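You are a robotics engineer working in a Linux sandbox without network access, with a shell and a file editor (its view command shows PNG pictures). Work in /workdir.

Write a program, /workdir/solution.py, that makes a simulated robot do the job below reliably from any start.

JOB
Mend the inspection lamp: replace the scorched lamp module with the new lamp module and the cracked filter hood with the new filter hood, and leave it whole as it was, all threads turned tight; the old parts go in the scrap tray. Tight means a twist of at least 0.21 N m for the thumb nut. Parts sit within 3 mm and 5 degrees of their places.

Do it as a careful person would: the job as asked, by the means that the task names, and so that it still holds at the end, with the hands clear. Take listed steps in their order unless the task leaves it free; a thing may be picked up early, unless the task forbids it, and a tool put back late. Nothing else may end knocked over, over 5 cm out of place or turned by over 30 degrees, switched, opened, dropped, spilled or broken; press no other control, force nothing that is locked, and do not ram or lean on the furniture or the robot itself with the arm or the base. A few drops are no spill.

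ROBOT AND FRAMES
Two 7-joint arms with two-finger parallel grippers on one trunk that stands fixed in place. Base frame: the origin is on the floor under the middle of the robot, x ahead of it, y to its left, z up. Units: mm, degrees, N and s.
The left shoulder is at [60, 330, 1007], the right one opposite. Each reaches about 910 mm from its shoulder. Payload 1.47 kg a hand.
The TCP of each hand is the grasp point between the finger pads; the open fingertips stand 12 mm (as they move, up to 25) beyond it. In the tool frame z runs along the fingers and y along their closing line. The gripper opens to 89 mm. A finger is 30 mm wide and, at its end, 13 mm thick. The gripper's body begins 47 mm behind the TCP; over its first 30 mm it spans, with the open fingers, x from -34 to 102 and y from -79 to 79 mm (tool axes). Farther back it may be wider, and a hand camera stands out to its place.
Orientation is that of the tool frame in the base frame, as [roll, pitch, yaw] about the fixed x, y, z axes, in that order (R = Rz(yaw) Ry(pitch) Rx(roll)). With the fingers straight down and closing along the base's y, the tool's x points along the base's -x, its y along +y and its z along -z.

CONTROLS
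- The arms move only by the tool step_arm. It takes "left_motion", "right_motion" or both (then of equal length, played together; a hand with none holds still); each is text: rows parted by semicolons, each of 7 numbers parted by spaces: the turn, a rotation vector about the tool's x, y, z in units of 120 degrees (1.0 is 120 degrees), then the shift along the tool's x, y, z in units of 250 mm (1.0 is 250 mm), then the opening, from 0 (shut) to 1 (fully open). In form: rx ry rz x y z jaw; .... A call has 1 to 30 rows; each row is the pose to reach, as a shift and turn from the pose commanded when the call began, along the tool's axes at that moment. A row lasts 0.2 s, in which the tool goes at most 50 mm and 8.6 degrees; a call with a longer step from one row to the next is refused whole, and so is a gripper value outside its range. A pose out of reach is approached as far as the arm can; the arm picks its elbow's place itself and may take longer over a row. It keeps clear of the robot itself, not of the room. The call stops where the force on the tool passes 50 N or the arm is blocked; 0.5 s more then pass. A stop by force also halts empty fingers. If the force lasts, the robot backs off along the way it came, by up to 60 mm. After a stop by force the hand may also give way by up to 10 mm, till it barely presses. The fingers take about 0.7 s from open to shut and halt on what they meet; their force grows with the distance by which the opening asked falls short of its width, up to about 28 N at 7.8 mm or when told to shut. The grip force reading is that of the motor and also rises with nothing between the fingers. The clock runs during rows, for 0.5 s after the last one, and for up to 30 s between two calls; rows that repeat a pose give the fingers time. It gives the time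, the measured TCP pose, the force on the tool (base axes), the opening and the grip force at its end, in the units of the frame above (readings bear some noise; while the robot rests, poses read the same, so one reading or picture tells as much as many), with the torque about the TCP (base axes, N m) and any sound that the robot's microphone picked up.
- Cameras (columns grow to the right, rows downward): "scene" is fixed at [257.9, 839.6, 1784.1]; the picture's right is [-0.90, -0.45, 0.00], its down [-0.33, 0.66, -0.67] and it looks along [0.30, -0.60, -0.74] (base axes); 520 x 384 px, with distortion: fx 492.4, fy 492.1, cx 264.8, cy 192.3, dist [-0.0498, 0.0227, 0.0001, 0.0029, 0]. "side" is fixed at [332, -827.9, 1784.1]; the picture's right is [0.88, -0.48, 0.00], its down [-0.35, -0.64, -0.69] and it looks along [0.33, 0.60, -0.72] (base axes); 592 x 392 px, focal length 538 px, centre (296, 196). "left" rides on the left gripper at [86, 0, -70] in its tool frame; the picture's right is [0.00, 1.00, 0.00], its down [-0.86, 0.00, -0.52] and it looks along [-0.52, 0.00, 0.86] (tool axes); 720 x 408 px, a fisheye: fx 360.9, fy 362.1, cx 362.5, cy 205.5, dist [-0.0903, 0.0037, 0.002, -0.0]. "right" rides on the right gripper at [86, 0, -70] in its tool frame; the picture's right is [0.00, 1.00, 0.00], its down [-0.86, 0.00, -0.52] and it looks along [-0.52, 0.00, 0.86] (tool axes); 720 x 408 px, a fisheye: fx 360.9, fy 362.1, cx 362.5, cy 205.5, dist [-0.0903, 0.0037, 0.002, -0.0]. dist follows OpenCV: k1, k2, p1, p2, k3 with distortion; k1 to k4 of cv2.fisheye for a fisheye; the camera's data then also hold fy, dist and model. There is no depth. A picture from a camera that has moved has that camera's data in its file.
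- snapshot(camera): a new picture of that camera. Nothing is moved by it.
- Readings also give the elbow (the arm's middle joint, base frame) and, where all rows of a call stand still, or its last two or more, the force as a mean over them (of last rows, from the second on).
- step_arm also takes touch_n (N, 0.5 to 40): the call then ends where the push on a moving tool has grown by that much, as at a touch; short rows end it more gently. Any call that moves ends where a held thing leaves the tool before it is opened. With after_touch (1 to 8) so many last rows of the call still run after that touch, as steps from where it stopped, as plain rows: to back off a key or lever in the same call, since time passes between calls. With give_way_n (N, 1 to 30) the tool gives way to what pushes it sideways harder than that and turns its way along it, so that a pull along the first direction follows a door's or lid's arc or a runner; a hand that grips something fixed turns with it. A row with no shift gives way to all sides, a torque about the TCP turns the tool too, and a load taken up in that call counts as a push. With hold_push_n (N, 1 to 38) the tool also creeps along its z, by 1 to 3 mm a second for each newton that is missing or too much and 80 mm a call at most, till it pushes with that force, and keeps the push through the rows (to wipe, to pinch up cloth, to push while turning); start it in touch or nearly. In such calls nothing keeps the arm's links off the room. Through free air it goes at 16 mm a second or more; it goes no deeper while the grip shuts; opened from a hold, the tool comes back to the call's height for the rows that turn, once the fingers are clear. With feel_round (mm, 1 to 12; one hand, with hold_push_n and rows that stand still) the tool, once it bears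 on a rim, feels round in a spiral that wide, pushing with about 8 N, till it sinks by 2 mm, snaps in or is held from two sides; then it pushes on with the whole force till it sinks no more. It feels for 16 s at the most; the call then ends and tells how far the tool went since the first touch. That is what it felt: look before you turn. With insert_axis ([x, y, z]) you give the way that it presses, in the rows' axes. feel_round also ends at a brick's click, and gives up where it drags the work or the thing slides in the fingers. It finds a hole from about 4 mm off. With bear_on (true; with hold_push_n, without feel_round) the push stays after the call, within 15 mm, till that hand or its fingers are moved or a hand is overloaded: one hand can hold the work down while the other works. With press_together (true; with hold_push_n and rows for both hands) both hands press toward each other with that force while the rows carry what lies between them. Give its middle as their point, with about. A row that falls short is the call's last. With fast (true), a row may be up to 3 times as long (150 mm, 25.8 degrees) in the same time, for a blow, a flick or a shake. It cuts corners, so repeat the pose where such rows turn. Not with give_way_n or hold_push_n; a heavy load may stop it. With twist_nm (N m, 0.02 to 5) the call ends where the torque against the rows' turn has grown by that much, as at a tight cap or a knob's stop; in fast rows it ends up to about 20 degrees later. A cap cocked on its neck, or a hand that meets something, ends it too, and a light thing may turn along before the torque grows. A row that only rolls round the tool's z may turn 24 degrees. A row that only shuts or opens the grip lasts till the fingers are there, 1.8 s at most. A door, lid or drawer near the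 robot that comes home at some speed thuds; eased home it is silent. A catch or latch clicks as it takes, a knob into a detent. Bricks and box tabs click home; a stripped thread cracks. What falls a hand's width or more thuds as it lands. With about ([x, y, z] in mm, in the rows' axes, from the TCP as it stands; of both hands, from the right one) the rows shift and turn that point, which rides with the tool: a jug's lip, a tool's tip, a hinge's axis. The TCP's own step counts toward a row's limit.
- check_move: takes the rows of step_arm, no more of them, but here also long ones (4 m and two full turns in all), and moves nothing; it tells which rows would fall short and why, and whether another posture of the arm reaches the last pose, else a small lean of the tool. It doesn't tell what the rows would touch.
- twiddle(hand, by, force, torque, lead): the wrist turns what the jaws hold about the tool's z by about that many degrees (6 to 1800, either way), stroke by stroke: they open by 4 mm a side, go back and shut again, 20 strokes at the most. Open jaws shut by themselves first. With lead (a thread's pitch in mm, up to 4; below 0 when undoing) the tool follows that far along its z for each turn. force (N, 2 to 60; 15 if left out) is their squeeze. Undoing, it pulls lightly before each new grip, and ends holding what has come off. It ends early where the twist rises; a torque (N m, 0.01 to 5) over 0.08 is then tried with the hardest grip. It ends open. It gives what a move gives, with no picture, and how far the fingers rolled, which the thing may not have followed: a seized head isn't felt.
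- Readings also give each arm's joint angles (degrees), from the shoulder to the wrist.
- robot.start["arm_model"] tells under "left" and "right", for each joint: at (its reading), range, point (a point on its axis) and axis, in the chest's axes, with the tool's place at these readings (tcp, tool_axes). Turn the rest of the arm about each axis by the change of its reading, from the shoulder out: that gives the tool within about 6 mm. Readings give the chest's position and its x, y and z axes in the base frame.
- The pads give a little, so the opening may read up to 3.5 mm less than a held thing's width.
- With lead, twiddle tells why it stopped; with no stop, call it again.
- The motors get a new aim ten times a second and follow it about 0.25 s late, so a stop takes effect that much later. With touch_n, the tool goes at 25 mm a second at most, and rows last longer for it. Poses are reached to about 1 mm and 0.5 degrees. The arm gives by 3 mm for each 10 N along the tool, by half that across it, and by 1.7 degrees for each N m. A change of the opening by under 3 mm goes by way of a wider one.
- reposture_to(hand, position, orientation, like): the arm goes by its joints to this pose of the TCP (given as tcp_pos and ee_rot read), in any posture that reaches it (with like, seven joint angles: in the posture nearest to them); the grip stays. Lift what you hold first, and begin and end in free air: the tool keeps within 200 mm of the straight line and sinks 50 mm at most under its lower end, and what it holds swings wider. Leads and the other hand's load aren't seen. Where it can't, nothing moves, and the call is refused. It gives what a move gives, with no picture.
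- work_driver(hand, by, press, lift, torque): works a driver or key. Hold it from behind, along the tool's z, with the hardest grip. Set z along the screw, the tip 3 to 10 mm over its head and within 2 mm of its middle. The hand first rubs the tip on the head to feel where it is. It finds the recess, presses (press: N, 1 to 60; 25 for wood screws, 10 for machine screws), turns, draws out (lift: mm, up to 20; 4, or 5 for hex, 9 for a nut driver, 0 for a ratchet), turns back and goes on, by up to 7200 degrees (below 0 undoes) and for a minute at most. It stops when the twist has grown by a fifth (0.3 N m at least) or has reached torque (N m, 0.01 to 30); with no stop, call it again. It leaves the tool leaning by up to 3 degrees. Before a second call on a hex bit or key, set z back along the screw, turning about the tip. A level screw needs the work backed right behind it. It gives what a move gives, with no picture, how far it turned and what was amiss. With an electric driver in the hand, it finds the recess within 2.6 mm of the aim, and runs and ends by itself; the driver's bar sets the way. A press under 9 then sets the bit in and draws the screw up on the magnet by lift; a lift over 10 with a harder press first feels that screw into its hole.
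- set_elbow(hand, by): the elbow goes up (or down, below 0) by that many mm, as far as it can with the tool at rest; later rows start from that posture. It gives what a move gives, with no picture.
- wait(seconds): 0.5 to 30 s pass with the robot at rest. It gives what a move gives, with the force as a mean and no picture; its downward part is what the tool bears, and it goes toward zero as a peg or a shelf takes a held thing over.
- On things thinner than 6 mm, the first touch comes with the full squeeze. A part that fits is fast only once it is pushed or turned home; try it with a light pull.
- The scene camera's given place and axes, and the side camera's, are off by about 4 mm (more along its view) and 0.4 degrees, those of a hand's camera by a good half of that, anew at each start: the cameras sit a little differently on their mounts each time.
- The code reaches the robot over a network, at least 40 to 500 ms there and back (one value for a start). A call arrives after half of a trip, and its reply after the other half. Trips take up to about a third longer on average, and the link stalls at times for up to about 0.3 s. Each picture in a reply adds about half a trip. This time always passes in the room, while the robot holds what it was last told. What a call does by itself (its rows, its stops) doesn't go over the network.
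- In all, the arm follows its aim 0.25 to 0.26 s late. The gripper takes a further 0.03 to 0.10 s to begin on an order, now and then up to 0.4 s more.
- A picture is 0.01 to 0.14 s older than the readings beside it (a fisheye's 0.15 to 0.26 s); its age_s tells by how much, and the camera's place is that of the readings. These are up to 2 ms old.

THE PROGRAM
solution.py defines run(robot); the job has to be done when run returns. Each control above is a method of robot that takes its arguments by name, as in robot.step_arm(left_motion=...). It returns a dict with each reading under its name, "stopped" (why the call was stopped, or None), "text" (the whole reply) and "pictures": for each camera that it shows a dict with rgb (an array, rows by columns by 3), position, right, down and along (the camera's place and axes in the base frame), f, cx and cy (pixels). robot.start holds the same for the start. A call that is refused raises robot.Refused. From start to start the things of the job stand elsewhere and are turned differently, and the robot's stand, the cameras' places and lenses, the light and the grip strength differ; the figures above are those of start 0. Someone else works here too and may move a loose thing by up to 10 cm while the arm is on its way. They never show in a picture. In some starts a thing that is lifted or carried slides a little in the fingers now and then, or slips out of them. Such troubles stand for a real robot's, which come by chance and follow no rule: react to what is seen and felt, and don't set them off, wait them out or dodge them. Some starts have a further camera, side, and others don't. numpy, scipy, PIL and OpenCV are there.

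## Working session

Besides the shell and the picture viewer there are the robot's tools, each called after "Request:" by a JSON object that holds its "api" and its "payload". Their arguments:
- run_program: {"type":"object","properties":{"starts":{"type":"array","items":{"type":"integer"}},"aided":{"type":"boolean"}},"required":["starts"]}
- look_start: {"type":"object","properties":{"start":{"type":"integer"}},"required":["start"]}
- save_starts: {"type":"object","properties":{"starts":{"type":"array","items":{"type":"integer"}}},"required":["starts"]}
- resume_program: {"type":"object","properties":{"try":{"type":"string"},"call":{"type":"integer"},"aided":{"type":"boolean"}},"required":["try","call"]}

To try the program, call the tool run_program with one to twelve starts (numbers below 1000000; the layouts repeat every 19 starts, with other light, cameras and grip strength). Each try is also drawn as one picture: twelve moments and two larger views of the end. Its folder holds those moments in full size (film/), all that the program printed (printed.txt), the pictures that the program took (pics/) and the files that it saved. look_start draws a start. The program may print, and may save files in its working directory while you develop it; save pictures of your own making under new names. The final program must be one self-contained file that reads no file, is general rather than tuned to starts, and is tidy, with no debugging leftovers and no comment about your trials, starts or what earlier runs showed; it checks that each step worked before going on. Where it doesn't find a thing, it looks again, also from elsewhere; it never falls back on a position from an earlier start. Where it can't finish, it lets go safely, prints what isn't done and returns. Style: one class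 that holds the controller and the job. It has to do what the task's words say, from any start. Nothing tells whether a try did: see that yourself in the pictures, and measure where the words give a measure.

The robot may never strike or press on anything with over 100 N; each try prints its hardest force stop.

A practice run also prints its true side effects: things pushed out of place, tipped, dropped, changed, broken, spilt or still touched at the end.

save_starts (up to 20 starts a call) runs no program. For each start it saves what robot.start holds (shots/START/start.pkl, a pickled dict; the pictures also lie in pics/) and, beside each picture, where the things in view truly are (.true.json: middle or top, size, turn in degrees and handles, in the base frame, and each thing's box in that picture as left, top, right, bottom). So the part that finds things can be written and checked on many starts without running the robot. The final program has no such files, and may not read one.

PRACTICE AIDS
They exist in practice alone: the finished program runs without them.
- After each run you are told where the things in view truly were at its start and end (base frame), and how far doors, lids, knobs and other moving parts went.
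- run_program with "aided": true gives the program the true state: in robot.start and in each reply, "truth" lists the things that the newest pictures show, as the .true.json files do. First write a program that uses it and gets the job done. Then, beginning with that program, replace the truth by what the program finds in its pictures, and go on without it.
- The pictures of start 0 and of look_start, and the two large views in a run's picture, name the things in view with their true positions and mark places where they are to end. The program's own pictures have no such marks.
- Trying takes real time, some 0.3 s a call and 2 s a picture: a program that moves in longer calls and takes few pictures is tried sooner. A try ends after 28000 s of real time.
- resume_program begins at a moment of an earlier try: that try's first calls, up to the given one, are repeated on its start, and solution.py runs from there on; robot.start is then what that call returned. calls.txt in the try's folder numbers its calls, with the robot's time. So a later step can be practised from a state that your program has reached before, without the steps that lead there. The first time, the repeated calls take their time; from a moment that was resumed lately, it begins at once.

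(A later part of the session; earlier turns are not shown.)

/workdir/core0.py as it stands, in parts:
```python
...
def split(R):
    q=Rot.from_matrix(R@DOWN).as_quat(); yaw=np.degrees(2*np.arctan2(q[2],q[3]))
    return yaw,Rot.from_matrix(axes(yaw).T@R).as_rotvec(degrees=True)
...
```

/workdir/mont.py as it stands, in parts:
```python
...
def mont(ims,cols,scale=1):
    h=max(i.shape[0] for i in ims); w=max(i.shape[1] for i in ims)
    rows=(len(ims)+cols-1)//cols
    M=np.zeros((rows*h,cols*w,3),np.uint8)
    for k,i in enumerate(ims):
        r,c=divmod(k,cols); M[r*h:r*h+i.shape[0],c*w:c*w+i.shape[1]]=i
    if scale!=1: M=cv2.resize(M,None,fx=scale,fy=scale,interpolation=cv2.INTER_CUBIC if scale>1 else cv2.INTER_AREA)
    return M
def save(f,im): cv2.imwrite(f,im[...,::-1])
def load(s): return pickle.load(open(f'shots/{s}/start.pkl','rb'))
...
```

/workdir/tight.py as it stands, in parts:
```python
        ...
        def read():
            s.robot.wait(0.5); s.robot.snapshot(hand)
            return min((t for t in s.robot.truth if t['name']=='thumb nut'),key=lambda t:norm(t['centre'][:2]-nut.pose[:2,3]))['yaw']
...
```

Request:
{"api": "run_program", "payload": {"starts": [69,70,71,72,73,74,75,76,77,78,79,80]}}

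```text
start 69: the program ran to its end; ended at 1064 s after 610 calls; force stops 0; side effects: ul nut1 on the floor; picture: runs/042_start69/film.png
truly, at the start (base frame, mm): filter hood middle [659.0, 194.0, 751.0], turned -171.0 degrees; lamp module middle [732.0, -3.0, 751.0], turned 153.0 degrees; thumb nut middle [630.0, 63.0, 819.0], turned -90.0 degrees; thumb nut middle [630.0, -133.0, 819.0], turned -90.0 degrees; cracked filter hood middle [630.0, -35.0, 799.0], turned -90.0 degrees; tray top [671.0, -285.0, 744.0], turned -84.0 degrees; lamp housing middle [630.0, -35.0, 782.0], turned -90.0 degrees; scrap tray middle [671.0, -285.0, 752.0], turned -84.0 degrees; blue last forepart middle [596.0, 445.0, 751.0], turned -180.0 degrees
truly, at the end (base frame, mm): filter hood middle [630.0, -35.0, 799.0], turned -90.0 degrees; lamp module middle [630.0, -34.0, 789.0], turned -14.0 degrees; thumb nut middle [630.0, 64.0, 819.0], turned -78.0 degrees; thumb nut middle [97.0, 262.0, 15.0], turned 105.0 degrees; scorched lamp module middle [726.0, -239.0, 755.0], turned -114.0 degrees; cracked filter hood middle [676.0, -299.0, 755.0], turned -174.0 degrees; tray top [671.0, -285.0, 744.0], turned -84.0 degrees; blue last forepart middle [596.0, 445.0, 751.0], turned -180.0 degrees; green last forepart middle [601.0, 620.0, 751.0], turned -180.0 degrees; yellow last heel middle [679.0, 535.0, 774.0], turned -180.0 degrees
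the thumb nut has slipped out of the right hand
cannot go on: the thumb nut is nowhere to be seen
not done: put a thumb nut on and tighten it; check the finished work

start 70: the program ran to its end; ended at 1187 s after 622 calls; force stops 0; side effects: none; picture: runs/042_start70/film.png
truly, at the start (base frame, mm): filter hood middle [467.0, 220.0, 751.0], turned 8.0 degrees; lamp module middle [718.0, 56.0, 751.0], turned -166.0 degrees; thumb nut middle [530.0, 63.0, 819.0], turned -90.0 degrees; thumb nut middle [530.0, -133.0, 819.0], turned -90.0 degrees; cracked filter hood middle [530.0, -35.0, 799.0], turned -90.0 degrees; tray top [597.0, -274.0, 744.0], turned -85.0 degrees; lamp housing middle [530.0, -35.0, 782.0], turned -90.0 degrees; scrap tray middle [597.0, -274.0, 752.0], turned -85.0 degrees
truly, at the end (base frame, mm): filter hood middle [530.0, -34.0, 799.0], turned -90.0 degrees; lamp module middle [530.0, -34.0, 789.0], turned -106.0 degrees; thumb nut middle [530.0, 64.0, 819.0], turned -4.0 degrees; thumb nut middle [529.0, -132.0, 819.0], turned 146.0 degrees; scorched lamp module middle [569.0, -314.0, 755.0], turned -116.0 degrees; cracked filter hood middle [596.0, -257.0, 755.0], turned 4.0 degrees; tray top [597.0, -274.0, 744.0], turned -85.0 degrees; blue last forepart middle [496.0, 445.0, 751.0], turned -180.0 degrees; yellow last heel middle [579.0, 535.0, 774.0], turned -180.0 degrees; green last forepart middle [501.0, 620.0, 751.0], turned -180.0 degrees; scrap tray middle [597.0, -274.0, 752.0], turned -85.0 degrees; orange instep block middle [655.0, 445.0, 763.0], turned -180.0 degrees; yellow instep block middle [659.0, 530.0, 763.0], turned -180.0 degrees
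the thumb nut has slipped out of the right hand
the lamp is mended

start 71: the program ran to its end; ended at 1102 s after 531 calls; force stops 0; side effects: none; picture: runs/042_start71/film.png
truly, at the start (base frame, mm): filter hood middle [706.0, 308.0, 751.0], turned -15.0 degrees; lamp module middle [513.0, 86.0, 751.0], turned -61.0 degrees; thumb nut middle [630.0, 163.0, 819.0], turned -90.0 degrees; thumb nut middle [630.0, -33.0, 819.0], turned -90.0 degrees; cracked filter hood middle [630.0, 65.0, 799.0], turned -90.0 degrees; tray top [626.0, -181.0, 744.0], turned -101.0 degrees; lamp housing middle [630.0, 65.0, 782.0], turned -90.0 degrees; scrap tray middle [626.0, -181.0, 752.0], turned -101.0 degrees
truly, at the end (base frame, mm): filter hood middle [629.0, 66.0, 799.0], turned 90.0 degrees; lamp module middle [629.0, 66.0, 789.0], turned -30.0 degrees; thumb nut middle [628.0, 164.0, 819.0], turned -111.0 degrees; thumb nut middle [630.0, -32.0, 819.0], turned 132.0 degrees; scorched lamp module middle [620.0, -217.0, 755.0], turned -131.0 degrees; cracked filter hood middle [630.0, -165.0, 755.0], turned -11.0 degrees; tray top [626.0, -181.0, 744.0], turned -101.0 degrees; blue last forepart middle [596.0, 545.0, 751.0], turned -180.0 degrees
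the lamp is mended

start 72: the program ran to its end; ended at 1059 s after 528 calls; force stops 0; side effects: none; picture: runs/042_start72/film.png
truly, at the start (base frame, mm): filter hood middle [472.0, 170.0, 751.0], turned 89.0 degrees; lamp module middle [465.0, 349.0, 751.0], turned 1.0 degrees; thumb nut middle [580.0, 113.0, 819.0], turned -90.0 degrees; thumb nut middle [580.0, -83.0, 819.0], turned -90.0 degrees; cracked filter hood middle [580.0, 15.0, 799.0], turned -90.0 degrees; tray top [610.0, -230.0, 744.0], turned -78.0 degrees; lamp housing middle [580.0, 15.0, 782.0], turned -90.0 degrees; scrap tray middle [610.0, -230.0, 752.0], turned -78.0 degrees
truly, at the end (base frame, mm): filter hood middle [580.0, 15.0, 799.0], turned 90.0 degrees; lamp module middle [580.0, 15.0, 789.0], turned 2.0 degrees; thumb nut middle [580.0, 113.0, 819.0], turned -81.0 degrees; thumb nut middle [580.0, -83.0, 819.0], turned 148.0 degrees; scorched lamp module middle [543.0, -202.0, 755.0], turned -109.0 degrees; cracked filter hood middle [614.0, -245.0, 755.0], turned -169.0 degrees; tray top [610.0, -230.0, 744.0], turned -78.0 degrees; blue last forepart middle [546.0, 495.0, 751.0], turned -180.0 degrees; yellow last heel middle [629.0, 585.0, 774.0], turned -180.0 degrees; green last forepart middle [551.0, 670.0, 751.0], turned -180.0 degrees
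the lamp is mended

start 73: the program ran to its end; ended at 1013 s after 629 calls; force stops 0; side effects: none; picture: runs/042_start73/film.png
truly, at the start (base frame, mm): filter hood middle [481.0, 173.0, 751.0], turned 103.0 degrees; lamp module middle [612.0, -20.0, 751.0], turned 133.0 degrees; thumb nut middle [530.0, -37.0, 819.0], turned -90.0 degrees; thumb nut middle [530.0, -233.0, 819.0], turned -90.0 degrees; cracked filter hood middle [530.0, -135.0, 799.0], turned -90.0 degrees; tray top [536.0, -345.0, 744.0], turned -88.0 degrees; scrap tray middle [536.0, -345.0, 752.0], turned -88.0 degrees; lamp housing middle [530.0, -135.0, 782.0], turned -90.0 degrees; blue last forepart middle [496.0, 345.0, 751.0], turned -180.0 degrees; orange instep block middle [655.0, 345.0, 763.0], turned -180.0 degrees; yellow last heel middle [579.0, 435.0, 774.0], turned -180.0 degrees
truly, at the end (base frame, mm): filter hood middle [529.0, -135.0, 799.0], turned 90.0 degrees; thumb nut middle [529.0, -37.0, 819.0], turned 146.0 degrees; thumb nut middle [529.0, -233.0, 819.0], turned 139.0 degrees; scorched lamp module middle [534.0, -306.0, 755.0], turned 62.0 degrees; cracked filter hood middle [538.0, -361.0, 755.0], turned -178.0 degrees; tray top [536.0, -345.0, 744.0], turned -88.0 degrees; green last forepart middle [502.0, 520.0, 751.0], turned -180.0 degrees; blue last forepart middle [496.0, 345.0, 751.0], turned -180.0 degrees; yellow last heel middle [579.0, 435.0, 774.0], turned -180.0 degrees; scrap tray middle [536.0, -345.0, 752.0], turned -88.0 degrees; yellow instep block middle [659.0, 430.0, 763.0], turned -180.0 degrees; orange last heel middle [686.0, 520.0, 774.0], turned -180.0 degrees; pin block middle [420.0, 765.0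, 749.0], turned -90.0 degrees
the new hood is not where it was
the lamp is mended

start 74: the program ran to its end; ended at 1035 s after 522 calls; force stops 0; side effects: none; picture: runs/042_start74/film.png
truly, at the start (base frame, mm): filter hood middle [622.0, 291.0, 751.0], turned 77.0 degrees; lamp module middle [676.0, -43.0, 751.0], turned -82.0 degrees; thumb nut middle [580.0, 113.0, 819.0], turned -90.0 degrees; thumb nut middle [580.0, -83.0, 819.0], turned -90.0 degrees; cracked filter hood middle [580.0, 15.0, 799.0], turned -90.0 degrees; tray top [554.0, -201.0, 744.0], turned -93.0 degrees; scrap tray middle [554.0, -201.0, 752.0], turned -93.0 degrees; lamp housing middle [580.0, 15.0, 782.0], turned -90.0 degrees; blue last forepart middle [546.0, 495.0, 751.0], turned -180.0 degrees
truly, at the end (base frame, mm): filter hood middle [581.0, 16.0, 799.0], turned 90.0 degrees; lamp module middle [580.0, 15.0, 790.0], turned -112.0 degrees; thumb nut middle [580.0, 113.0, 819.0], turned 12.0 degrees; thumb nut middle [580.0, -83.0, 819.0], turned 147.0 degrees; scorched lamp module middle [496.0, -158.0, 755.0], turned -123.0 degrees; cracked filter hood middle [554.0, -218.0, 755.0], turned -3.0 degrees; tray top [554.0, -201.0, 744.0], turned -93.0 degrees; blue last forepart middle [546.0, 495.0, 751.0], turned -180.0 degrees; yellow last heel middle [629.0, 585.0, 774.0], turned -180.0 degrees; green last forepart middle [551.0, 670.0, 751.0], turned -180.0 degrees; scrap tray middle [554.0, -201.0, 752.0], turned -93.0 degrees
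the lamp is mended

start 75: the program ran to its end; ended at 868 s after 529 calls; force stops 0; side effects: none; picture: runs/042_start75/film.png
truly, at the start (base frame, mm): filter hood middle [517.0, 180.0, 751.0], turned -129.0 degrees; lamp module middle [437.0, -188.0, 751.0], turned 71.0 degrees; thumb nut middle [530.0, 13.0, 819.0], turned -90.0 degrees; thumb nut middle [530.0, -183.0, 819.0], turned -90.0 degrees; cracked filter hood middle [530.0, -85.0, 799.0], turned -90.0 degrees; tray top [585.0, -332.0, 744.0], turned -102.0 degrees; lamp housing middle [530.0, -85.0, 782.0], turned -90.0 degrees; scrap tray middle [585.0, -332.0, 752.0], turned -102.0 degrees; lamp leaflet middle [757.0, 46.0, 873.0], turned -99.0 degrees; blue last forepart middle [496.0, 395.0, 751.0], turned -180.0 degrees; orange instep block middle [655.0, 395.0, 763.0], turned -180.0 degrees
truly, at the end (base frame, mm): filter hood middle [530.0, -85.0, 799.0], turned -90.0 degrees; lamp module middle [530.0, -85.0, 789.0], turned 40.0 degrees; thumb nut middle [531.0, 13.0, 819.0], turned -108.0 degrees; thumb nut middle [529.0, -183.0, 819.0], turned 121.0 degrees; scorched lamp module middle [595.0, -293.0, 755.0], turned -132.0 degrees; cracked filter hood middle [581.0, -348.0, 755.0], turned -12.0 degrees; tray top [585.0, -332.0, 744.0], turned -102.0 degrees; blue last forepart middle [496.0, 395.0, 751.0], turned -180.0 degrees; green last forepart middle [502.0, 570.0, 751.0], turned -180.0 degrees; yellow last heel middle [579.0, 485.0, 774.0], turned -180.0 degrees; scrap tray middle [585.0, -332.0, 752.0], turned -102.0 degrees; yellow instep block middle [659.0, 480.0, 763.0], turned -180.0 degrees; orange instep block middle [655.0, 395.0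, 763.0], turned -180.0 degrees
the lamp is mended

start 76: the program ran to its end; ended at 1118 s after 606 calls; force stops 0; side effects: none; picture: runs/042_start76/film.png
truly, at the start (base frame, mm): filter hood middle [670.0, 299.0, 751.0], turned -38.0 degrees; lamp module middle [758.0, 116.0, 751.0], turned -51.0 degrees; thumb nut middle [680.0, 113.0, 819.0], turned -90.0 degrees; thumb nut middle [680.0, -83.0, 819.0], turned -90.0 degrees; cracked filter hood middle [680.0, 15.0, 799.0], turned -90.0 degrees; tray top [671.0, -258.0, 744.0], turned -83.0 degrees; scrap tray middle [671.0, -258.0, 752.0], turned -83.0 degrees; lamp housing middle [680.0, 15.0, 782.0], turned -90.0 degrees
truly, at the end (base frame, mm): filter hood middle [680.0, 16.0, 799.0], turned -90.0 degrees; lamp module middle [680.0, 15.0, 789.0], turned -7.0 degrees; thumb nut middle [680.0, 113.0, 819.0], turned 22.0 degrees; thumb nut middle [680.0, -83.0, 819.0], turned 117.0 degrees; scorched lamp module middle [725.0, -209.0, 755.0], turned -113.0 degrees; cracked filter hood middle [675.0, -269.0, 755.0], turned -174.0 degrees; tray top [671.0, -258.0, 744.0], turned -83.0 degrees; blue last forepart middle [646.0, 495.0, 751.0], turned -180.0 degrees
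the new hood has slipped out of the left hand
the lamp is mended

start 77: the program ran to its end; ended at 1081 s after 527 calls; force stops 0; side effects: none; picture: runs/042_start77/film.png
truly, at the start (base frame, mm): filter hood middle [666.0, 180.0, 751.0], turned 14.0 degrees; lamp module middle [560.0, 24.0, 751.0], turned -129.0 degrees; thumb nut middle [580.0, -37.0, 819.0], turned -90.0 degrees; thumb nut middle [580.0, -233.0, 819.0], turned -90.0 degrees; cracked filter hood middle [580.0, -135.0, 799.0], turned -90.0 degrees; tray top [601.0, -406.0, 744.0], turned -80.0 degrees; blue last forepart middle [546.0, 345.0, 751.0], turned -180.0 degrees; lamp housing middle [580.0, -135.0, 782.0], turned -90.0 degrees; scrap tray middle [601.0, -406.0, 752.0], turned -80.0 degrees; yellow last heel middle [629.0, 435.0, 774.0], turned -180.0 degrees; orange instep block middle [705.0, 345.0, 763.0], turned -180.0 degrees
truly, at the end (base frame, mm): filter hood middle [579.0, -135.0, 799.0], turned 90.0 degrees; lamp module middle [578.0, -135.0, 789.0], turned -114.0 degrees; thumb nut middle [577.0, -37.0, 819.0], turned 131.0 degrees; thumb nut middle [579.0, -233.0, 819.0], turned 145.0 degrees; scorched lamp module middle [576.0, -447.0, 755.0], turned -111.0 degrees; cracked filter hood middle [598.0, -390.0, 755.0], turned -171.0 degrees; tray top [601.0, -406.0, 744.0], turned -80.0 degrees; blue last forepart middle [546.0, 345.0, 751.0], turned -180.0 degrees; yellow last heel middle [629.0, 435.0, 774.0], turned -180.0 degrees; scrap tray middle [601.0, -406.0, 752.0], turned -80.0 degrees
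the lamp is mended

start 78: the program ran to its end; ended at 1037 s after 528 calls; force stops 0; side effects: none; picture: runs/042_start78/film.png
truly, at the start (base frame, mm): filter hood middle [581.0, 97.0, 751.0], turned -148.0 degrees; lamp module middle [583.0, -77.0, 751.0], turned 39.0 degrees; thumb nut middle [480.0, -37.0, 819.0], turned -90.0 degrees; thumb nut middle [480.0, -233.0, 819.0], turned -90.0 degrees; cracked filter hood middle [480.0, -135.0, 799.0], turned -90.0 degrees; tray top [523.0, -393.0, 744.0], turned -86.0 degrees; scrap tray middle [523.0, -393.0, 752.0], turned -86.0 degrees; lamp housing middle [480.0, -135.0, 782.0], turned -90.0 degrees
truly, at the end (base frame, mm): filter hood middle [480.0, -136.0, 799.0], turned -90.0 degrees; lamp module middle [480.0, -135.0, 789.0], turned 69.0 degrees; thumb nut middle [480.0, -37.0, 819.0], turned 130.0 degrees; thumb nut middle [479.0, -233.0, 819.0], turned 138.0 degrees; scorched lamp module middle [491.0, -355.0, 755.0], turned -116.0 degrees; cracked filter hood middle [525.0, -408.0, 755.0], turned -176.0 degrees; tray top [523.0, -393.0, 744.0], turned -86.0 degrees; blue last forepart middle [446.0, 345.0, 751.0], turned -180.0 degrees; scrap tray middle [523.0, -393.0, 752.0], turned -86.0 degrees; yellow instep block middle [609.0, 430.0, 763.0], turned -180.0 degrees; orange last heel middle [636.0, 520.0, 774.0], turned -180.0 degrees; orange instep block middle [605.0, 345.0, 763.0], turned -180.0 degrees; lamp housing middle [480.0, -135.0, 782.0], turned -90.0 degrees
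the lamp is mended

start 79: the program ran to its end; ended at 1059 s after 531 calls; force stops 0; side effects: none; picture: runs/042_start79/film.png
truly, at the start (base frame, mm): filter hood middle [521.0, 349.0, 751.0], turned 6.0 degrees; lamp module middle [432.0, 0.0, 751.0], turned -176.0 degrees; thumb nut middle [530.0, 113.0, 819.0], turned -90.0 degrees; thumb nut middle [530.0, -83.0, 819.0], turned -90.0 degrees; cracked filter hood middle [530.0, 15.0, 799.0], turned -90.0 degrees; tray top [552.0, -243.0, 744.0], turned -76.0 degrees; lamp housing middle [530.0, 15.0, 782.0], turned -90.0 degrees; scrap tray middle [552.0, -243.0, 752.0], turned -76.0 degrees
truly, at the end (base frame, mm): filter hood middle [531.0, 15.0, 799.0], turned -90.0 degrees; lamp module middle [530.0, 15.0, 789.0], turned -132.0 degrees; thumb nut middle [530.0, 113.0, 819.0], turned -94.0 degrees; thumb nut middle [530.0, -83.0, 819.0], turned 147.0 degrees; scorched lamp module middle [560.0, -279.0, 755.0], turned -103.0 degrees; cracked filter hood middle [549.0, -226.0, 755.0], turned -165.0 degrees; tray top [552.0, -243.0, 744.0], turned -76.0 degrees; blue last forepart middle [496.0, 495.0, 751.0], turned -180.0 degrees; yellow last heel middle [579.0, 585.0, 774.0], turned 180.0 degrees; green last forepart middle [502.0, 670.0, 751.0], turned 180.0 degrees; scrap tray middle [552.0, -243.0, 752.0], turned -76.0 degrees; orange instep block middle [655.0, 495.0, 763.0], turned -180.0 degrees
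the lamp is mended

start 80: the program ran to its end; ended at 904 s after 529 calls; force stops 0; side effects: none; picture: runs/042_start80/film.png
truly, at the start (base frame, mm): filter hood middle [591.0, 325.0, 751.0], turned -6.0 degrees; lamp module middle [737.0, 132.0, 751.0], turned -85.0 degrees; thumb nut middle [630.0, 113.0, 819.0], turned -90.0 degrees; thumb nut middle [630.0, -83.0, 819.0], turned -90.0 degrees; cracked filter hood middle [630.0, 15.0, 799.0], turned -90.0 degrees; tray top [680.0, -254.0, 744.0], turned -90.0 degrees; lamp housing middle [630.0, 15.0, 782.0], turned -90.0 degrees; scrap tray middle [680.0, -254.0, 752.0], turned -90.0 degrees
truly, at the end (base frame, mm): filter hood middle [630.0, 16.0, 799.0], turned -90.0 degrees; lamp module middle [630.0, 16.0, 789.0], turned -84.0 degrees; thumb nut middle [629.0, 114.0, 819.0], turned -68.0 degrees; thumb nut middle [630.0, -82.0, 819.0], turned 133.0 degrees; scorched lamp module middle [681.0, -213.0, 755.0], turned -120.0 degrees; cracked filter hood middle [681.0, -271.0, 755.0], turned -180.0 degrees; tray top [680.0, -254.0, 744.0], turned -90.0 degrees; blue last forepart middle [596.0, 495.0, 751.0], turned -180.0 degrees
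the lamp is mended
```

View /workdir/runs/042_start69/film.png

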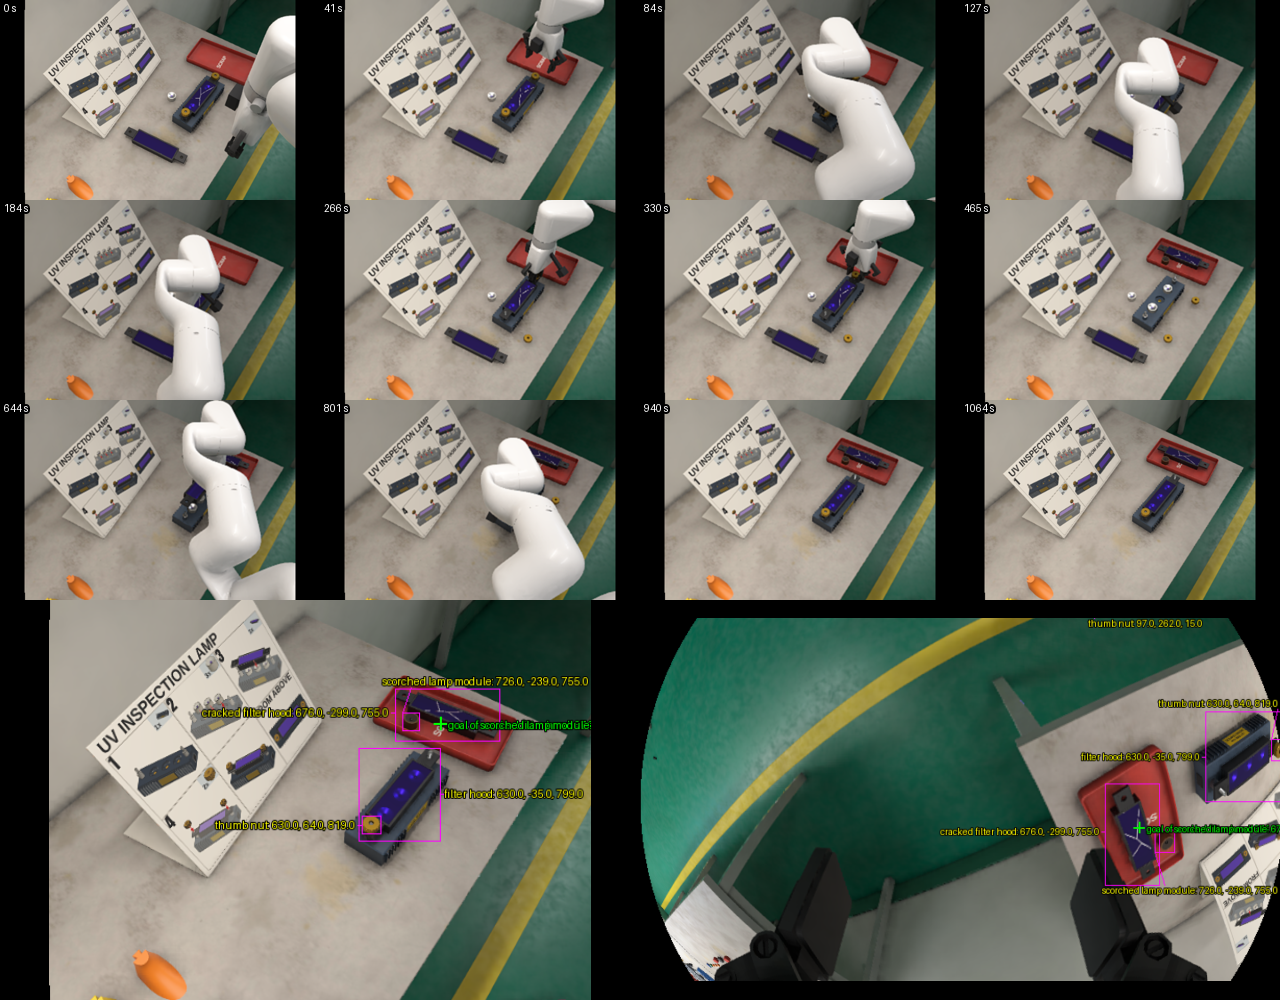

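```bash
cd /workdir; ls runs/042_start73/pics | tail -12; ls runs/042_start69/pics | tail -80 | tr '\n' ' '; cat mont.py; sed -n 470,540p runs/042_start69/calls.txt | tr '\n' ';'
```

```text
604_right.json
604_right.png
607_right.json
607_right.png
675_right.json
675_right.png
678_right.json
678_right.png
681_right.json
681_right.png
684_right.json
684_right.png
465_left.json 465_left.png 468_left.json 468_left.png 535_right.json 535_right.png 538_right.json 538_right.png 542_right.json 542_right.png 548_right.json 548_right.png 552_right.json 552_right.png 555_right.json 555_right.png 558_right.json 558_right.png 561_right.json 561_right.png 564_right.json 564_right.png 567_right.json 567_right.png 570_right.json 570_right.png 575_left.json 575_left.png 578_left.json 578_left.png 581_left.json 581_left.png 584_left.json 584_left.png 587_left.json 587_left.png 590_left.json 590_left.png 595_right.json 595_right.png 599_right.json 599_right.png 602_right.json 602_right.png 607_left.json 607_left.png 610_left.json 610_left.png 613_left.json 613_left.png 617_left.json 617_left.png 620_left.json 620_left.png 623_left.json 623_left.png 628_right.json 628_right.png 631_right.json 631_right.png 634_right.json 634_right.png 638_left.json 638_left.png 641_left.json 641_left.png 644_left.json 644_left.png 647_left.json 647_left.png 650_left.json 650_left.png 653_left.json 653_left.png 656_left.json 656_left.png 660_left.json 660_left.png 663_left.json 663_left.png import sys,pickle,numpy as np,cv2
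def mont(ims,cols,scale=1):
    h=max(i.shape[0] for i in ims); w=max(i.shape[1] for i in ims)
    rows=(len(ims)+cols-1)//cols
    M=np.zeros((rows*h,cols*w,3),np.uint8)
    for k,i in enumerate(ims):
        r,c=divmod(k,cols); M[r*h:r*h+i.shape[0],c*w:c*w+i.shape[1]]=i
    if scale!=1: M=cv2.resize(M,None,fx=scale,fy=scale,interpolation=cv2.INTER_CUBIC if scale>1 else cv2.INTER_AREA)
    return M
def save(f,im): cv2.imwrite(f,im[...,::-1])
def load(s): return pickle.load(open(f'shots/{s}/start.pkl','rb'))
if __name__=='__main__':
    ims=[load(s)['pictures']['scene']['rgb'] for s in range(19)]
    save('v/scenesA.png',mont(ims[:9],3)); save('v/scenesB.png',mont(ims[9:],4))
470 806.8 s step_arm;471 807.6 s step_arm;472 808.7 s step_arm;473 811.8 s step_arm;474 812.9 s step_arm;475 814.5 s step_arm;476 815.8 s step_arm;477 816.7 s step_arm;478 819.9 s step_arm;479 820.7 s step_arm;480 823.5 s step_arm;481 824.7 s step_arm;482 829.6 s step_arm;483 833.1 s step_arm;484 834.2 s wait;485 834.4 s snapshot;486 839.8 s step_arm;487 841.0 s wait;488 841.1 s snapshot;489 844.1 s step_arm;490 845.2 s wait;491 845.4 s snapshot;492 846.8 s step_arm;493 848.1 s step_arm;494 850.7 s step_arm;495 852.4 s step_arm;496 853.5 s wait;497 853.7 s snapshot;498 856.2 s step_arm;499 858.4 s step_arm;500 859.6 s wait;501 859.7 s snapshot;502 861.7 s step_arm;503 862.8 s wait;504 863.0 s snapshot;505 865.1 s step_arm;506 866.3 s wait;507 866.4 s snapshot;508 869.6 s step_arm;509 870.8 s wait;510 870.9 s snapshot;511 874.1 s step_arm;512 875.4 s wait;513 875.5 s snapshot;514 878.3 s step_arm;515 879.4 s wait;516 879.6 s snapshot;517 881.5 s step_arm;518 882.7 s wait;519 882.8 s snapshot;520 887.0 s step_arm;521 892.0 s step_arm;522 893.2 s wait;523 893.4 s snapshot;524 895.4 s step_arm;525 896.5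 s wait;526 896.7 s snapshot;527 899.3 s step_arm;528 900.5 s wait;529 900.6 s snapshot;530 905.8 s step_arm;531 907.0 s wait;532 907.1 s snapshot;533 912.1 s step_arm;534 913.2 s wait;535 913.4 s snapshot;536 917.7 s step_arm;537 918.9 s wait;538 919.0 s snapshot;539 928.8 s step_arm;540 930.2 s step_arm;
```

```bash
cd /workdir && python3 -c "
from mont import *
import json
ims=[cv2.imread(f'runs/042_start69/pics/{n}_right.png')[...,::-1] for n in (542,548,552,555,558,561)]
save('v/s69.png',mont(ims,2))
for n in (535,538,542,548,552,555,558,561): 
    d=json.load(open(f'runs/042_start69/pics/{n}_right.json')); print(n,np.round(d['position']))
ims=[cv2.imread(f'runs/042_start73/pics/{n}_right.png')[...,::-1] for n in (675,678,681,684)]
save('v/s73.png',mont(ims,2))
"
```

```text
535 [ 450. -111.  961.]
538 [ 445. -108.  867.]
542 [ 445. -108.  840.]
548 [ 446. -110.  959.]
552 [ 420. -196. 1141.]
555 [ 422.  -72. 1140.]
558 [ 486.   16. 1141.]
561 [ 493. -283. 1142.]
```

View /workdir/v/s69.png

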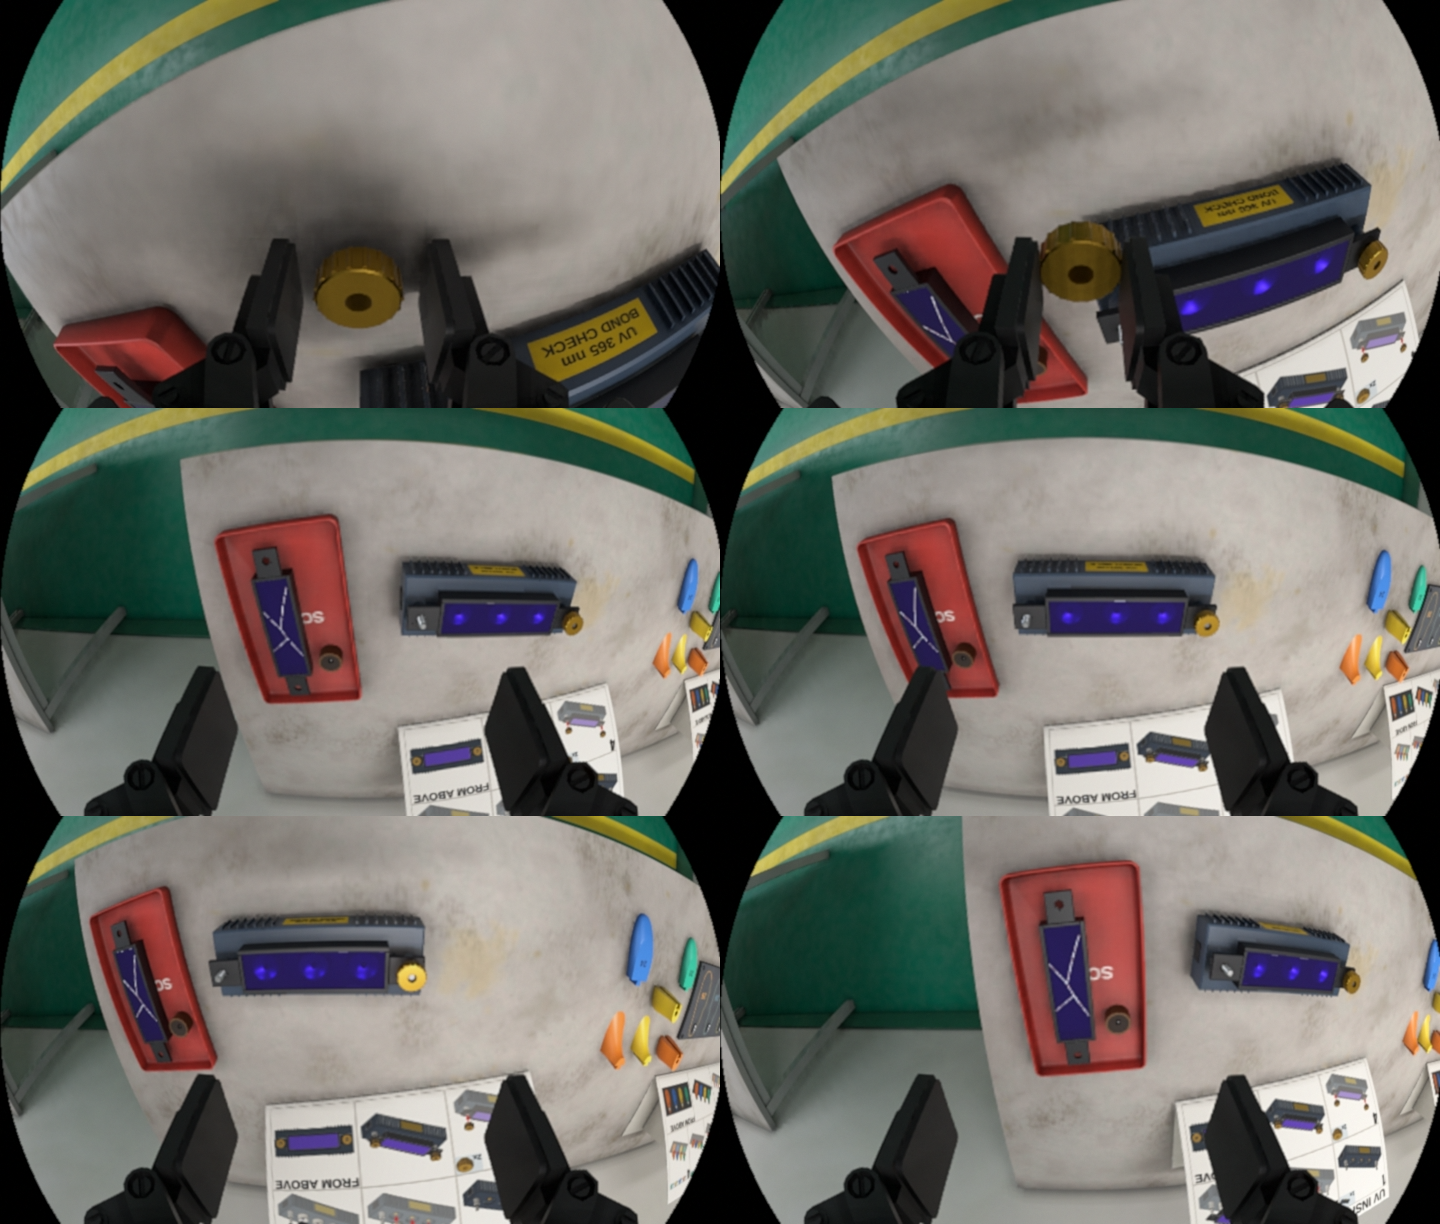

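View /workdir/v/s73.png

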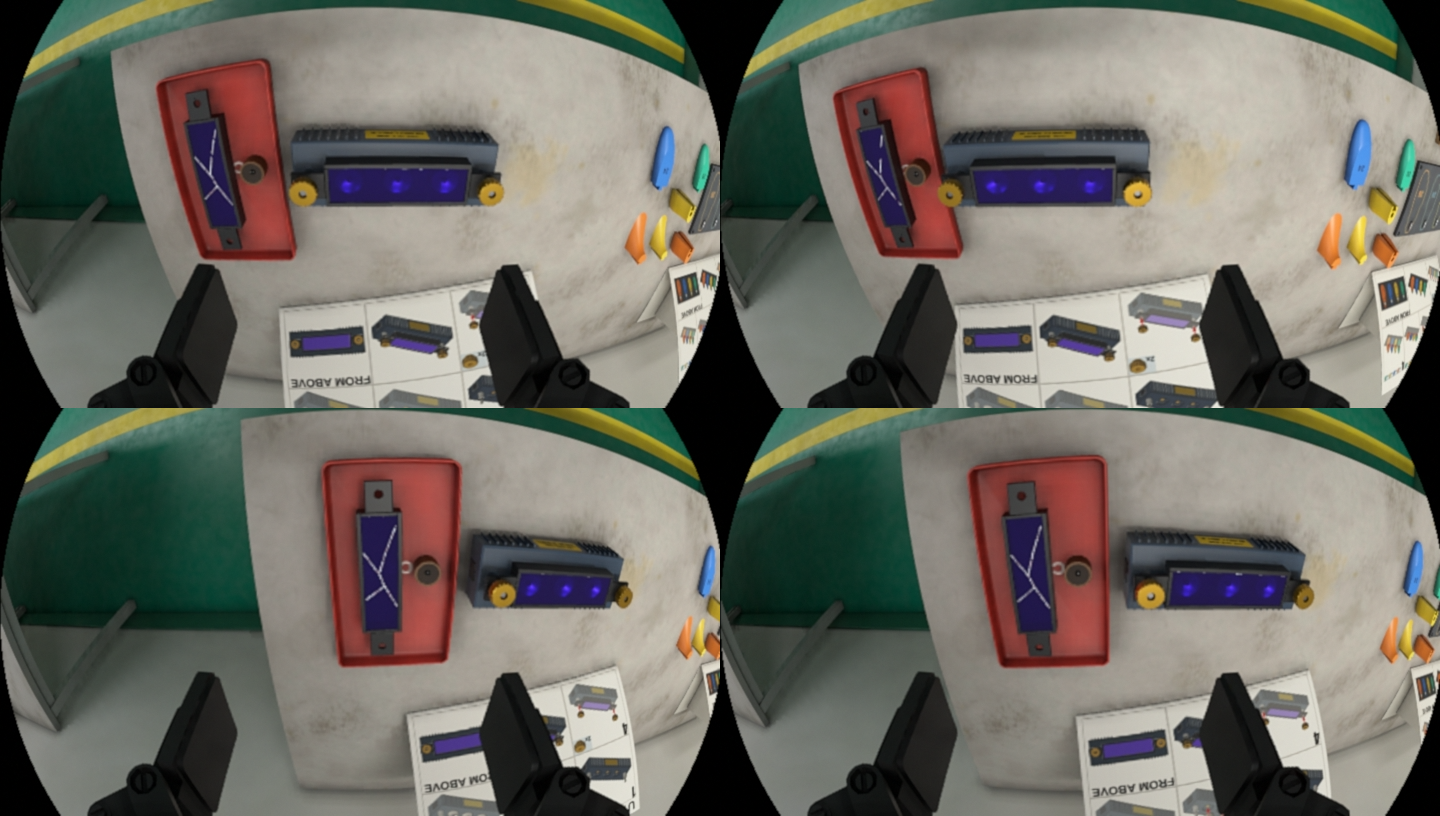

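```bash
cd /workdir && cat slides.py | head -40; python3 -c "
from mont import *
import json,glob,os
ims=[]
for run in ['040_start60','040_start61','040_start64','042_start70','042_start76']:
    fs=sorted(glob.glob(f'runs/{run}/pics/*.json'),key=lambda f:int(os.path.basename(f).split('_')[0]))
    fs=[f for f in fs if 'left' in f or 'right' in f]
    z=[json.load(open(f))['position'][2] for f in fs]
    for k in range(20,len(fs)-5):
        if z[k]>1100 and z[k-1]<1100:
            print(run,os.path.basename(fs[k-1]),round(z[k-1]),os.path.basename(fs[k]))
            im=cv2.imread(fs[k-1][:-5]+'.png')[120:408,200:520,::-1].copy()
            cv2.putText(im,run[4:]+' '+os.path.basename(fs[k-1])[:-5],(5,20),0,0.6,(255,255,0),2); ims.append(im)
save('v/slips.png',mont(ims,4))
"
```

```text
import sys,re,glob
for d in sorted(sum([glob.glob(f'runs/{r}*') for r in sys.argv[1:]],[])):
    out=[];last={}
    for l in open(d+'/trace.txt'):
        m=re.match(r'\s*([\d.]+) >lift (.*)',l)
        if m: last.pop(m[2],None); t0=float(m[1])
        m=re.match(r'\s*([\d.]+) <release \S* (.*?) at',l)
        if m: last.pop(m[2],None)
        m=re.match(r'\s*([\d.]+) <sits_well (\S+) (.*?) at .* hold \[(.*?)\]',l)
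        if m:
            z=float(m[4].split()[2])
            if m[3] in last and abs(z-last[m[3]])>2.5: out.append('%s %+.0f'%(m[3],z-last[m[3]]))
            if m[3] not in last: out.append('') if 0 else None
            last[m[3]]=z
        if 'EXC Interr' in l: out.append('OUT '+l.split("'")[1][4:20])
    print(d,out)
040_start60 346_left.json 835 353_left.json
040_start61 151_right.json 962 209_right.json
040_start61 266_left.json 959 271_right.json
040_start61 548_right.json 838 556_right.json
040_start61 585_left.json 959 590_right.json
040_start61 632_right.json 979 635_right.json
040_start64 518_right.json 867 522_right.json
040_start64 544_right.json 838 551_right.json
040_start64 602_left.json 959 608_right.json
042_start70 387_right.json 838 396_left.json
042_start70 452_right.json 959 457_left.json
042_start76 256_right.json 956 259_right.json
042_start76 412_left.json 835 419_left.json
```

View /workdir/v/slips.png

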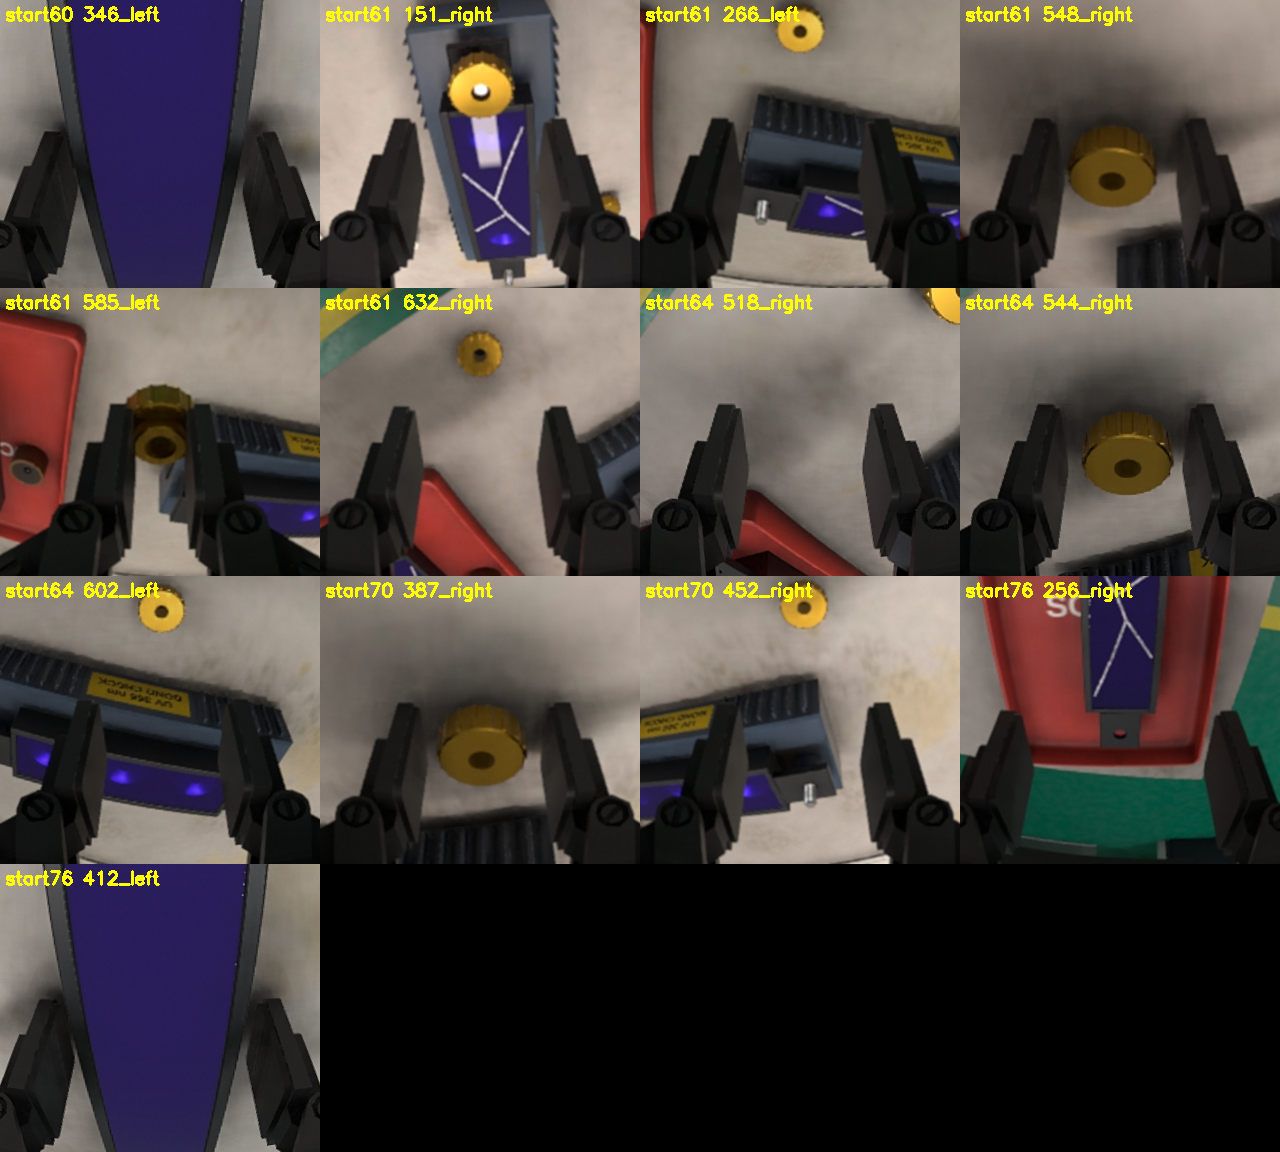

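```bash
cd /workdir && python3 - <<'E'
import glob,re
n=0;bad=[]
zs={}
for d in sorted(glob.glob('runs/036_*')+glob.glob('runs/041_*')+glob.glob('runs/029_*')+glob.glob('runs/035_*')):
    try: L=open(d+'/trace.txt').read().split('\n')
    except: continue
    for k,l in enumerate(L):
        m=re.match(r'\s*([\d.]+) <sits_well (\S+) (.*?) at .* hold \[(.*?)\]',l)
        if m:
            n+=1
            zs.setdefault(m[3],[]).append(float(m[4].split()[2]))
            if m[2]!='True': bad.append((d[5:],l[:170],'|',L[k+1][:40]))
print(n,len(bad))
for b in bad: print(*b)
import numpy as np
for k,v in zs.items(): print(k,len(v),np.percentile(v,[0,5,50,90,95,98,100]).round(1))
E
python3 slides.py 036 029 041 | cut -c1-200; grep -h -B4 "EXC Interr" runs/036_*/trace.txt runs/029_*/trace.txt | grep "^ *[0-9.]* *\. " | cut -c1-130
```

```text
840 14
029_start24  436.3 <sits_well False scorched module at [ 645.  -141.1  768.7] hold [ 0.2  0.2 37.1] 31 28] [0.29 26] [0.29 26] [0.21 19] [0.16 14] |  437.8    . 259 r n=3 {'touch_n': 5} z=7
029_start26  528.3 <sits_well False scorched module at [ 692.1 -384.3  769.3] hold [-0.9 -0.9 38.4] 32 29] [0.32 29] [0.24 22] [0.20 18] [0.20 18] |  530.7    . 256 r n=3 {'touch_n': 5} z=7
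029_start26  648.8 <sits_well False new hood at [679.9 -85.6 848.5] hold [-8.5  5.6 50.9] 98 65] [0.97 64] [1.00 67] [0.97 65] [0.59 45] |  648.8 >table_places new hood
029_start26  654.1 <sits_well False new hood at [679.9 117.7 851.8] hold [-8.3  5.  49.1] 00 62] [1.00 63] [0.98 62] [0.98 62] [0.51 39] |  656.5 >lower new hood
029_start26  663.4 <sits_well False new hood at [679.7 116.9 765.4] hold [-8.2  4.5 48.9] 90 56] [0.90 57] [0.90 56] [0.90 57] [0.50 38] |  665.9    . 330 l n=3 {'touch_n': 5} z=7
035_start13  414.8 <sits_well False thumb nut at [ 469.3 -134.   861.9] err [ 0.3 -0.   0.9] tilt 180/180 hold [-5.4  0.  19.4] 34 20] [0.37 22] [0.32 38] [0.19 23] [0.21 25] |  414.8 <lift True thumb nut at [ 469.3 -
035_start4  491.3 <sits_well False scorched module at [ 679.7 -292.9  865.7] err [-0.3  0.1 -0.3] tilt 180/0 hold [-0.4 -0.5 35.2] 26 23] [0.26 23] [0.24 22] [0.18 16] [0.18 16] |  491.3 >lower scorched module
035_start4  497.5 <sits_well False scorched module at [ 680.5 -293.1  769.8] err [-0.5 -0.1 -0.2] tilt 180/0 hold [-0.4 -0.5 35.2] 20 18] [0.20 18] [0.19 17] [0.17 15] [0.21 19] |  499.1    . 285 r n=3 {'touch_n': 5} z=7
035_start4  931.5 <sits_well False thumb nut at [566.4 -15.9 860.6] err [1.4 0.1 0.6] tilt 180/180 hold [-5.8  0.  19.9] 40 48] [0.34 41] [0.34 40] [0.17 20] [0.21 24] |  931.5 <lift True thumb nut at [566.4 -1
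035_start4 1086.1 <sits_well False thumb nut at [496.5 -10.5 860.4] err [ 0.5 -0.5  0.4] tilt 180/180 hold [ 5.7  0.  19.5] 31 36] [0.33 38] [0.32 38] [0.19 23] [0.19 23] | 1086.1 <lift True thumb nut at [496.5 -1
036_start25  265.4 <sits_well False thumb nut at [634.5 -29.5 858.6] hold [ 5.5  0.  20. ] 35 41] [0.32 37] [0.17 20] [0.21 24] [0.16 19] |  265.4 <lift True thumb nut at [634.5 -2
036_start41  389.7 <sits_well False cracked hood at [529.4  15.  859.5] hold [-0.3 -0.2 42.2] 49 37] [0.96 73] [0.96 73] [0.96 73] [0.96 73] |  389.7 <lift True cracked hood at [529.4
036_start41  400.2 <sits_well False cracked hood at [ 547.5 -224.2  858.8] hold [-1.  -0.8 42.4] 99 75] [0.99 75] [0.99 75] [0.99 75] [0.99 75] |  400.2 >lower cracked hood
036_start41  406.3 <sits_well False cracked hood at [ 550.8 -226.1  768.8] hold [-1.  -0.7 42.2] 99 75] [0.99 75] [0.99 75] [0.99 75] [0.99 75] |  408.1    . 221 r n=3 {'touch_n': 5} z=7
thumb nut 357 [19.4 26.7 28.1 29.1 29.6 33.2 35.8]
cracked hood 113 [24.3 24.8 25.8 29.9 31.9 39.9 42.4]
scorched module 105 [34.2 34.9 36.1 38.  38.4 38.6 40.6]
new module 147 [29.  30.  35.6 36.5 36.9 37.1 40.9]
new hood 118 [23.9 24.8 26.  33.1 34.5 49.  50.9]
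runs/029_start21 []
runs/029_start22 ['OUT thumb nut has sl', 'cracked hood +4']
runs/029_start23 ['new hood +5']
runs/029_start24 []
runs/029_start26 ['cracked hood +5', 'scorched module +3']
runs/029_start29 []
runs/029_start31 []
runs/029_start32 []
runs/029_start33 []
runs/029_start34 []
runs/029_start35 []
runs/029_start38 ['new module +4']
runs/036_start19 ['new module +3']
runs/036_start20 []
runs/036_start25 ['OUT thumb nut has sl', 'thumb nut +16']
runs/036_start27 ['cracked hood +3', 'new module +4']
runs/036_start28 ['cracked hood +7', 'thumb nut +4']
runs/036_start30 []
runs/036_start36 ['scorched module +3']
runs/036_start37 []
runs/036_start41 []
runs/036_start42 ['cracked hood +7', 'OUT new hood has sli']
runs/036_start45 ['OUT cracked hood has', 'cracked hood +5']
runs/036_start50 []
runs/041_start57 []
runs/041_start58 ['cracked hood +4', 'new hood +7']
runs/041_start62 []
runs/041_start63 []
runs/041_start67 []
runs/041_start68 []
 203.8    . 108 l n=2  z=891.1 w=14.1 F=[-0.4  0.6  0.2] Mz=-0.01   q=[  1  49  46  71 -34  73 136]
 204.8    . 109 l n=30  z=889.9 w=0.0 F=[ 0.3 -0.4 -0.4] Mz=-0.04 stopped in row 2 (left hand): the held thing left the tool; the 
 504.1    . 303 l n=1  z=765.2 w=49.6 F=[-0.8  0.4  0.2] Mz=-0.01   q=[-55  54  64 110 -59  58  31]
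 507.6    . 304 l n=10 {'touch_n': 8} z=789.1 w=0.1 F=[0.5 0.  0.3] Mz=-0.01 stopped in row 10 (left hand): the held thing left th
 367.2    . 204 r n=10 {'touch_n': 8} z=837.2 w=49.9 F=[-0.2 -0.4 -1.3] Mz=0.00   q=[-15  74  80  67 -72  87 -40]
 368.4    . 205 r n=3  z=890.7 w=50.5 F=[ 0.  -0.1  0.2] Mz=-0.02   q=[-13  70  81  62 -68  92 -42]
 322.3    . 179 r n=2  z=891.6 w=27.9 F=[-0.7  0.9 -0.7] Mz=-0.02   q=[ -36   57   86  105  -59   79 -113]
 323.7    . 180 r n=4  z=887.3 w=0.0 F=[ 0.2 -0.3 -0.5] Mz=0.03  ['heard: thud'] q=[-49  53  96 126 -56  73 -91]
```

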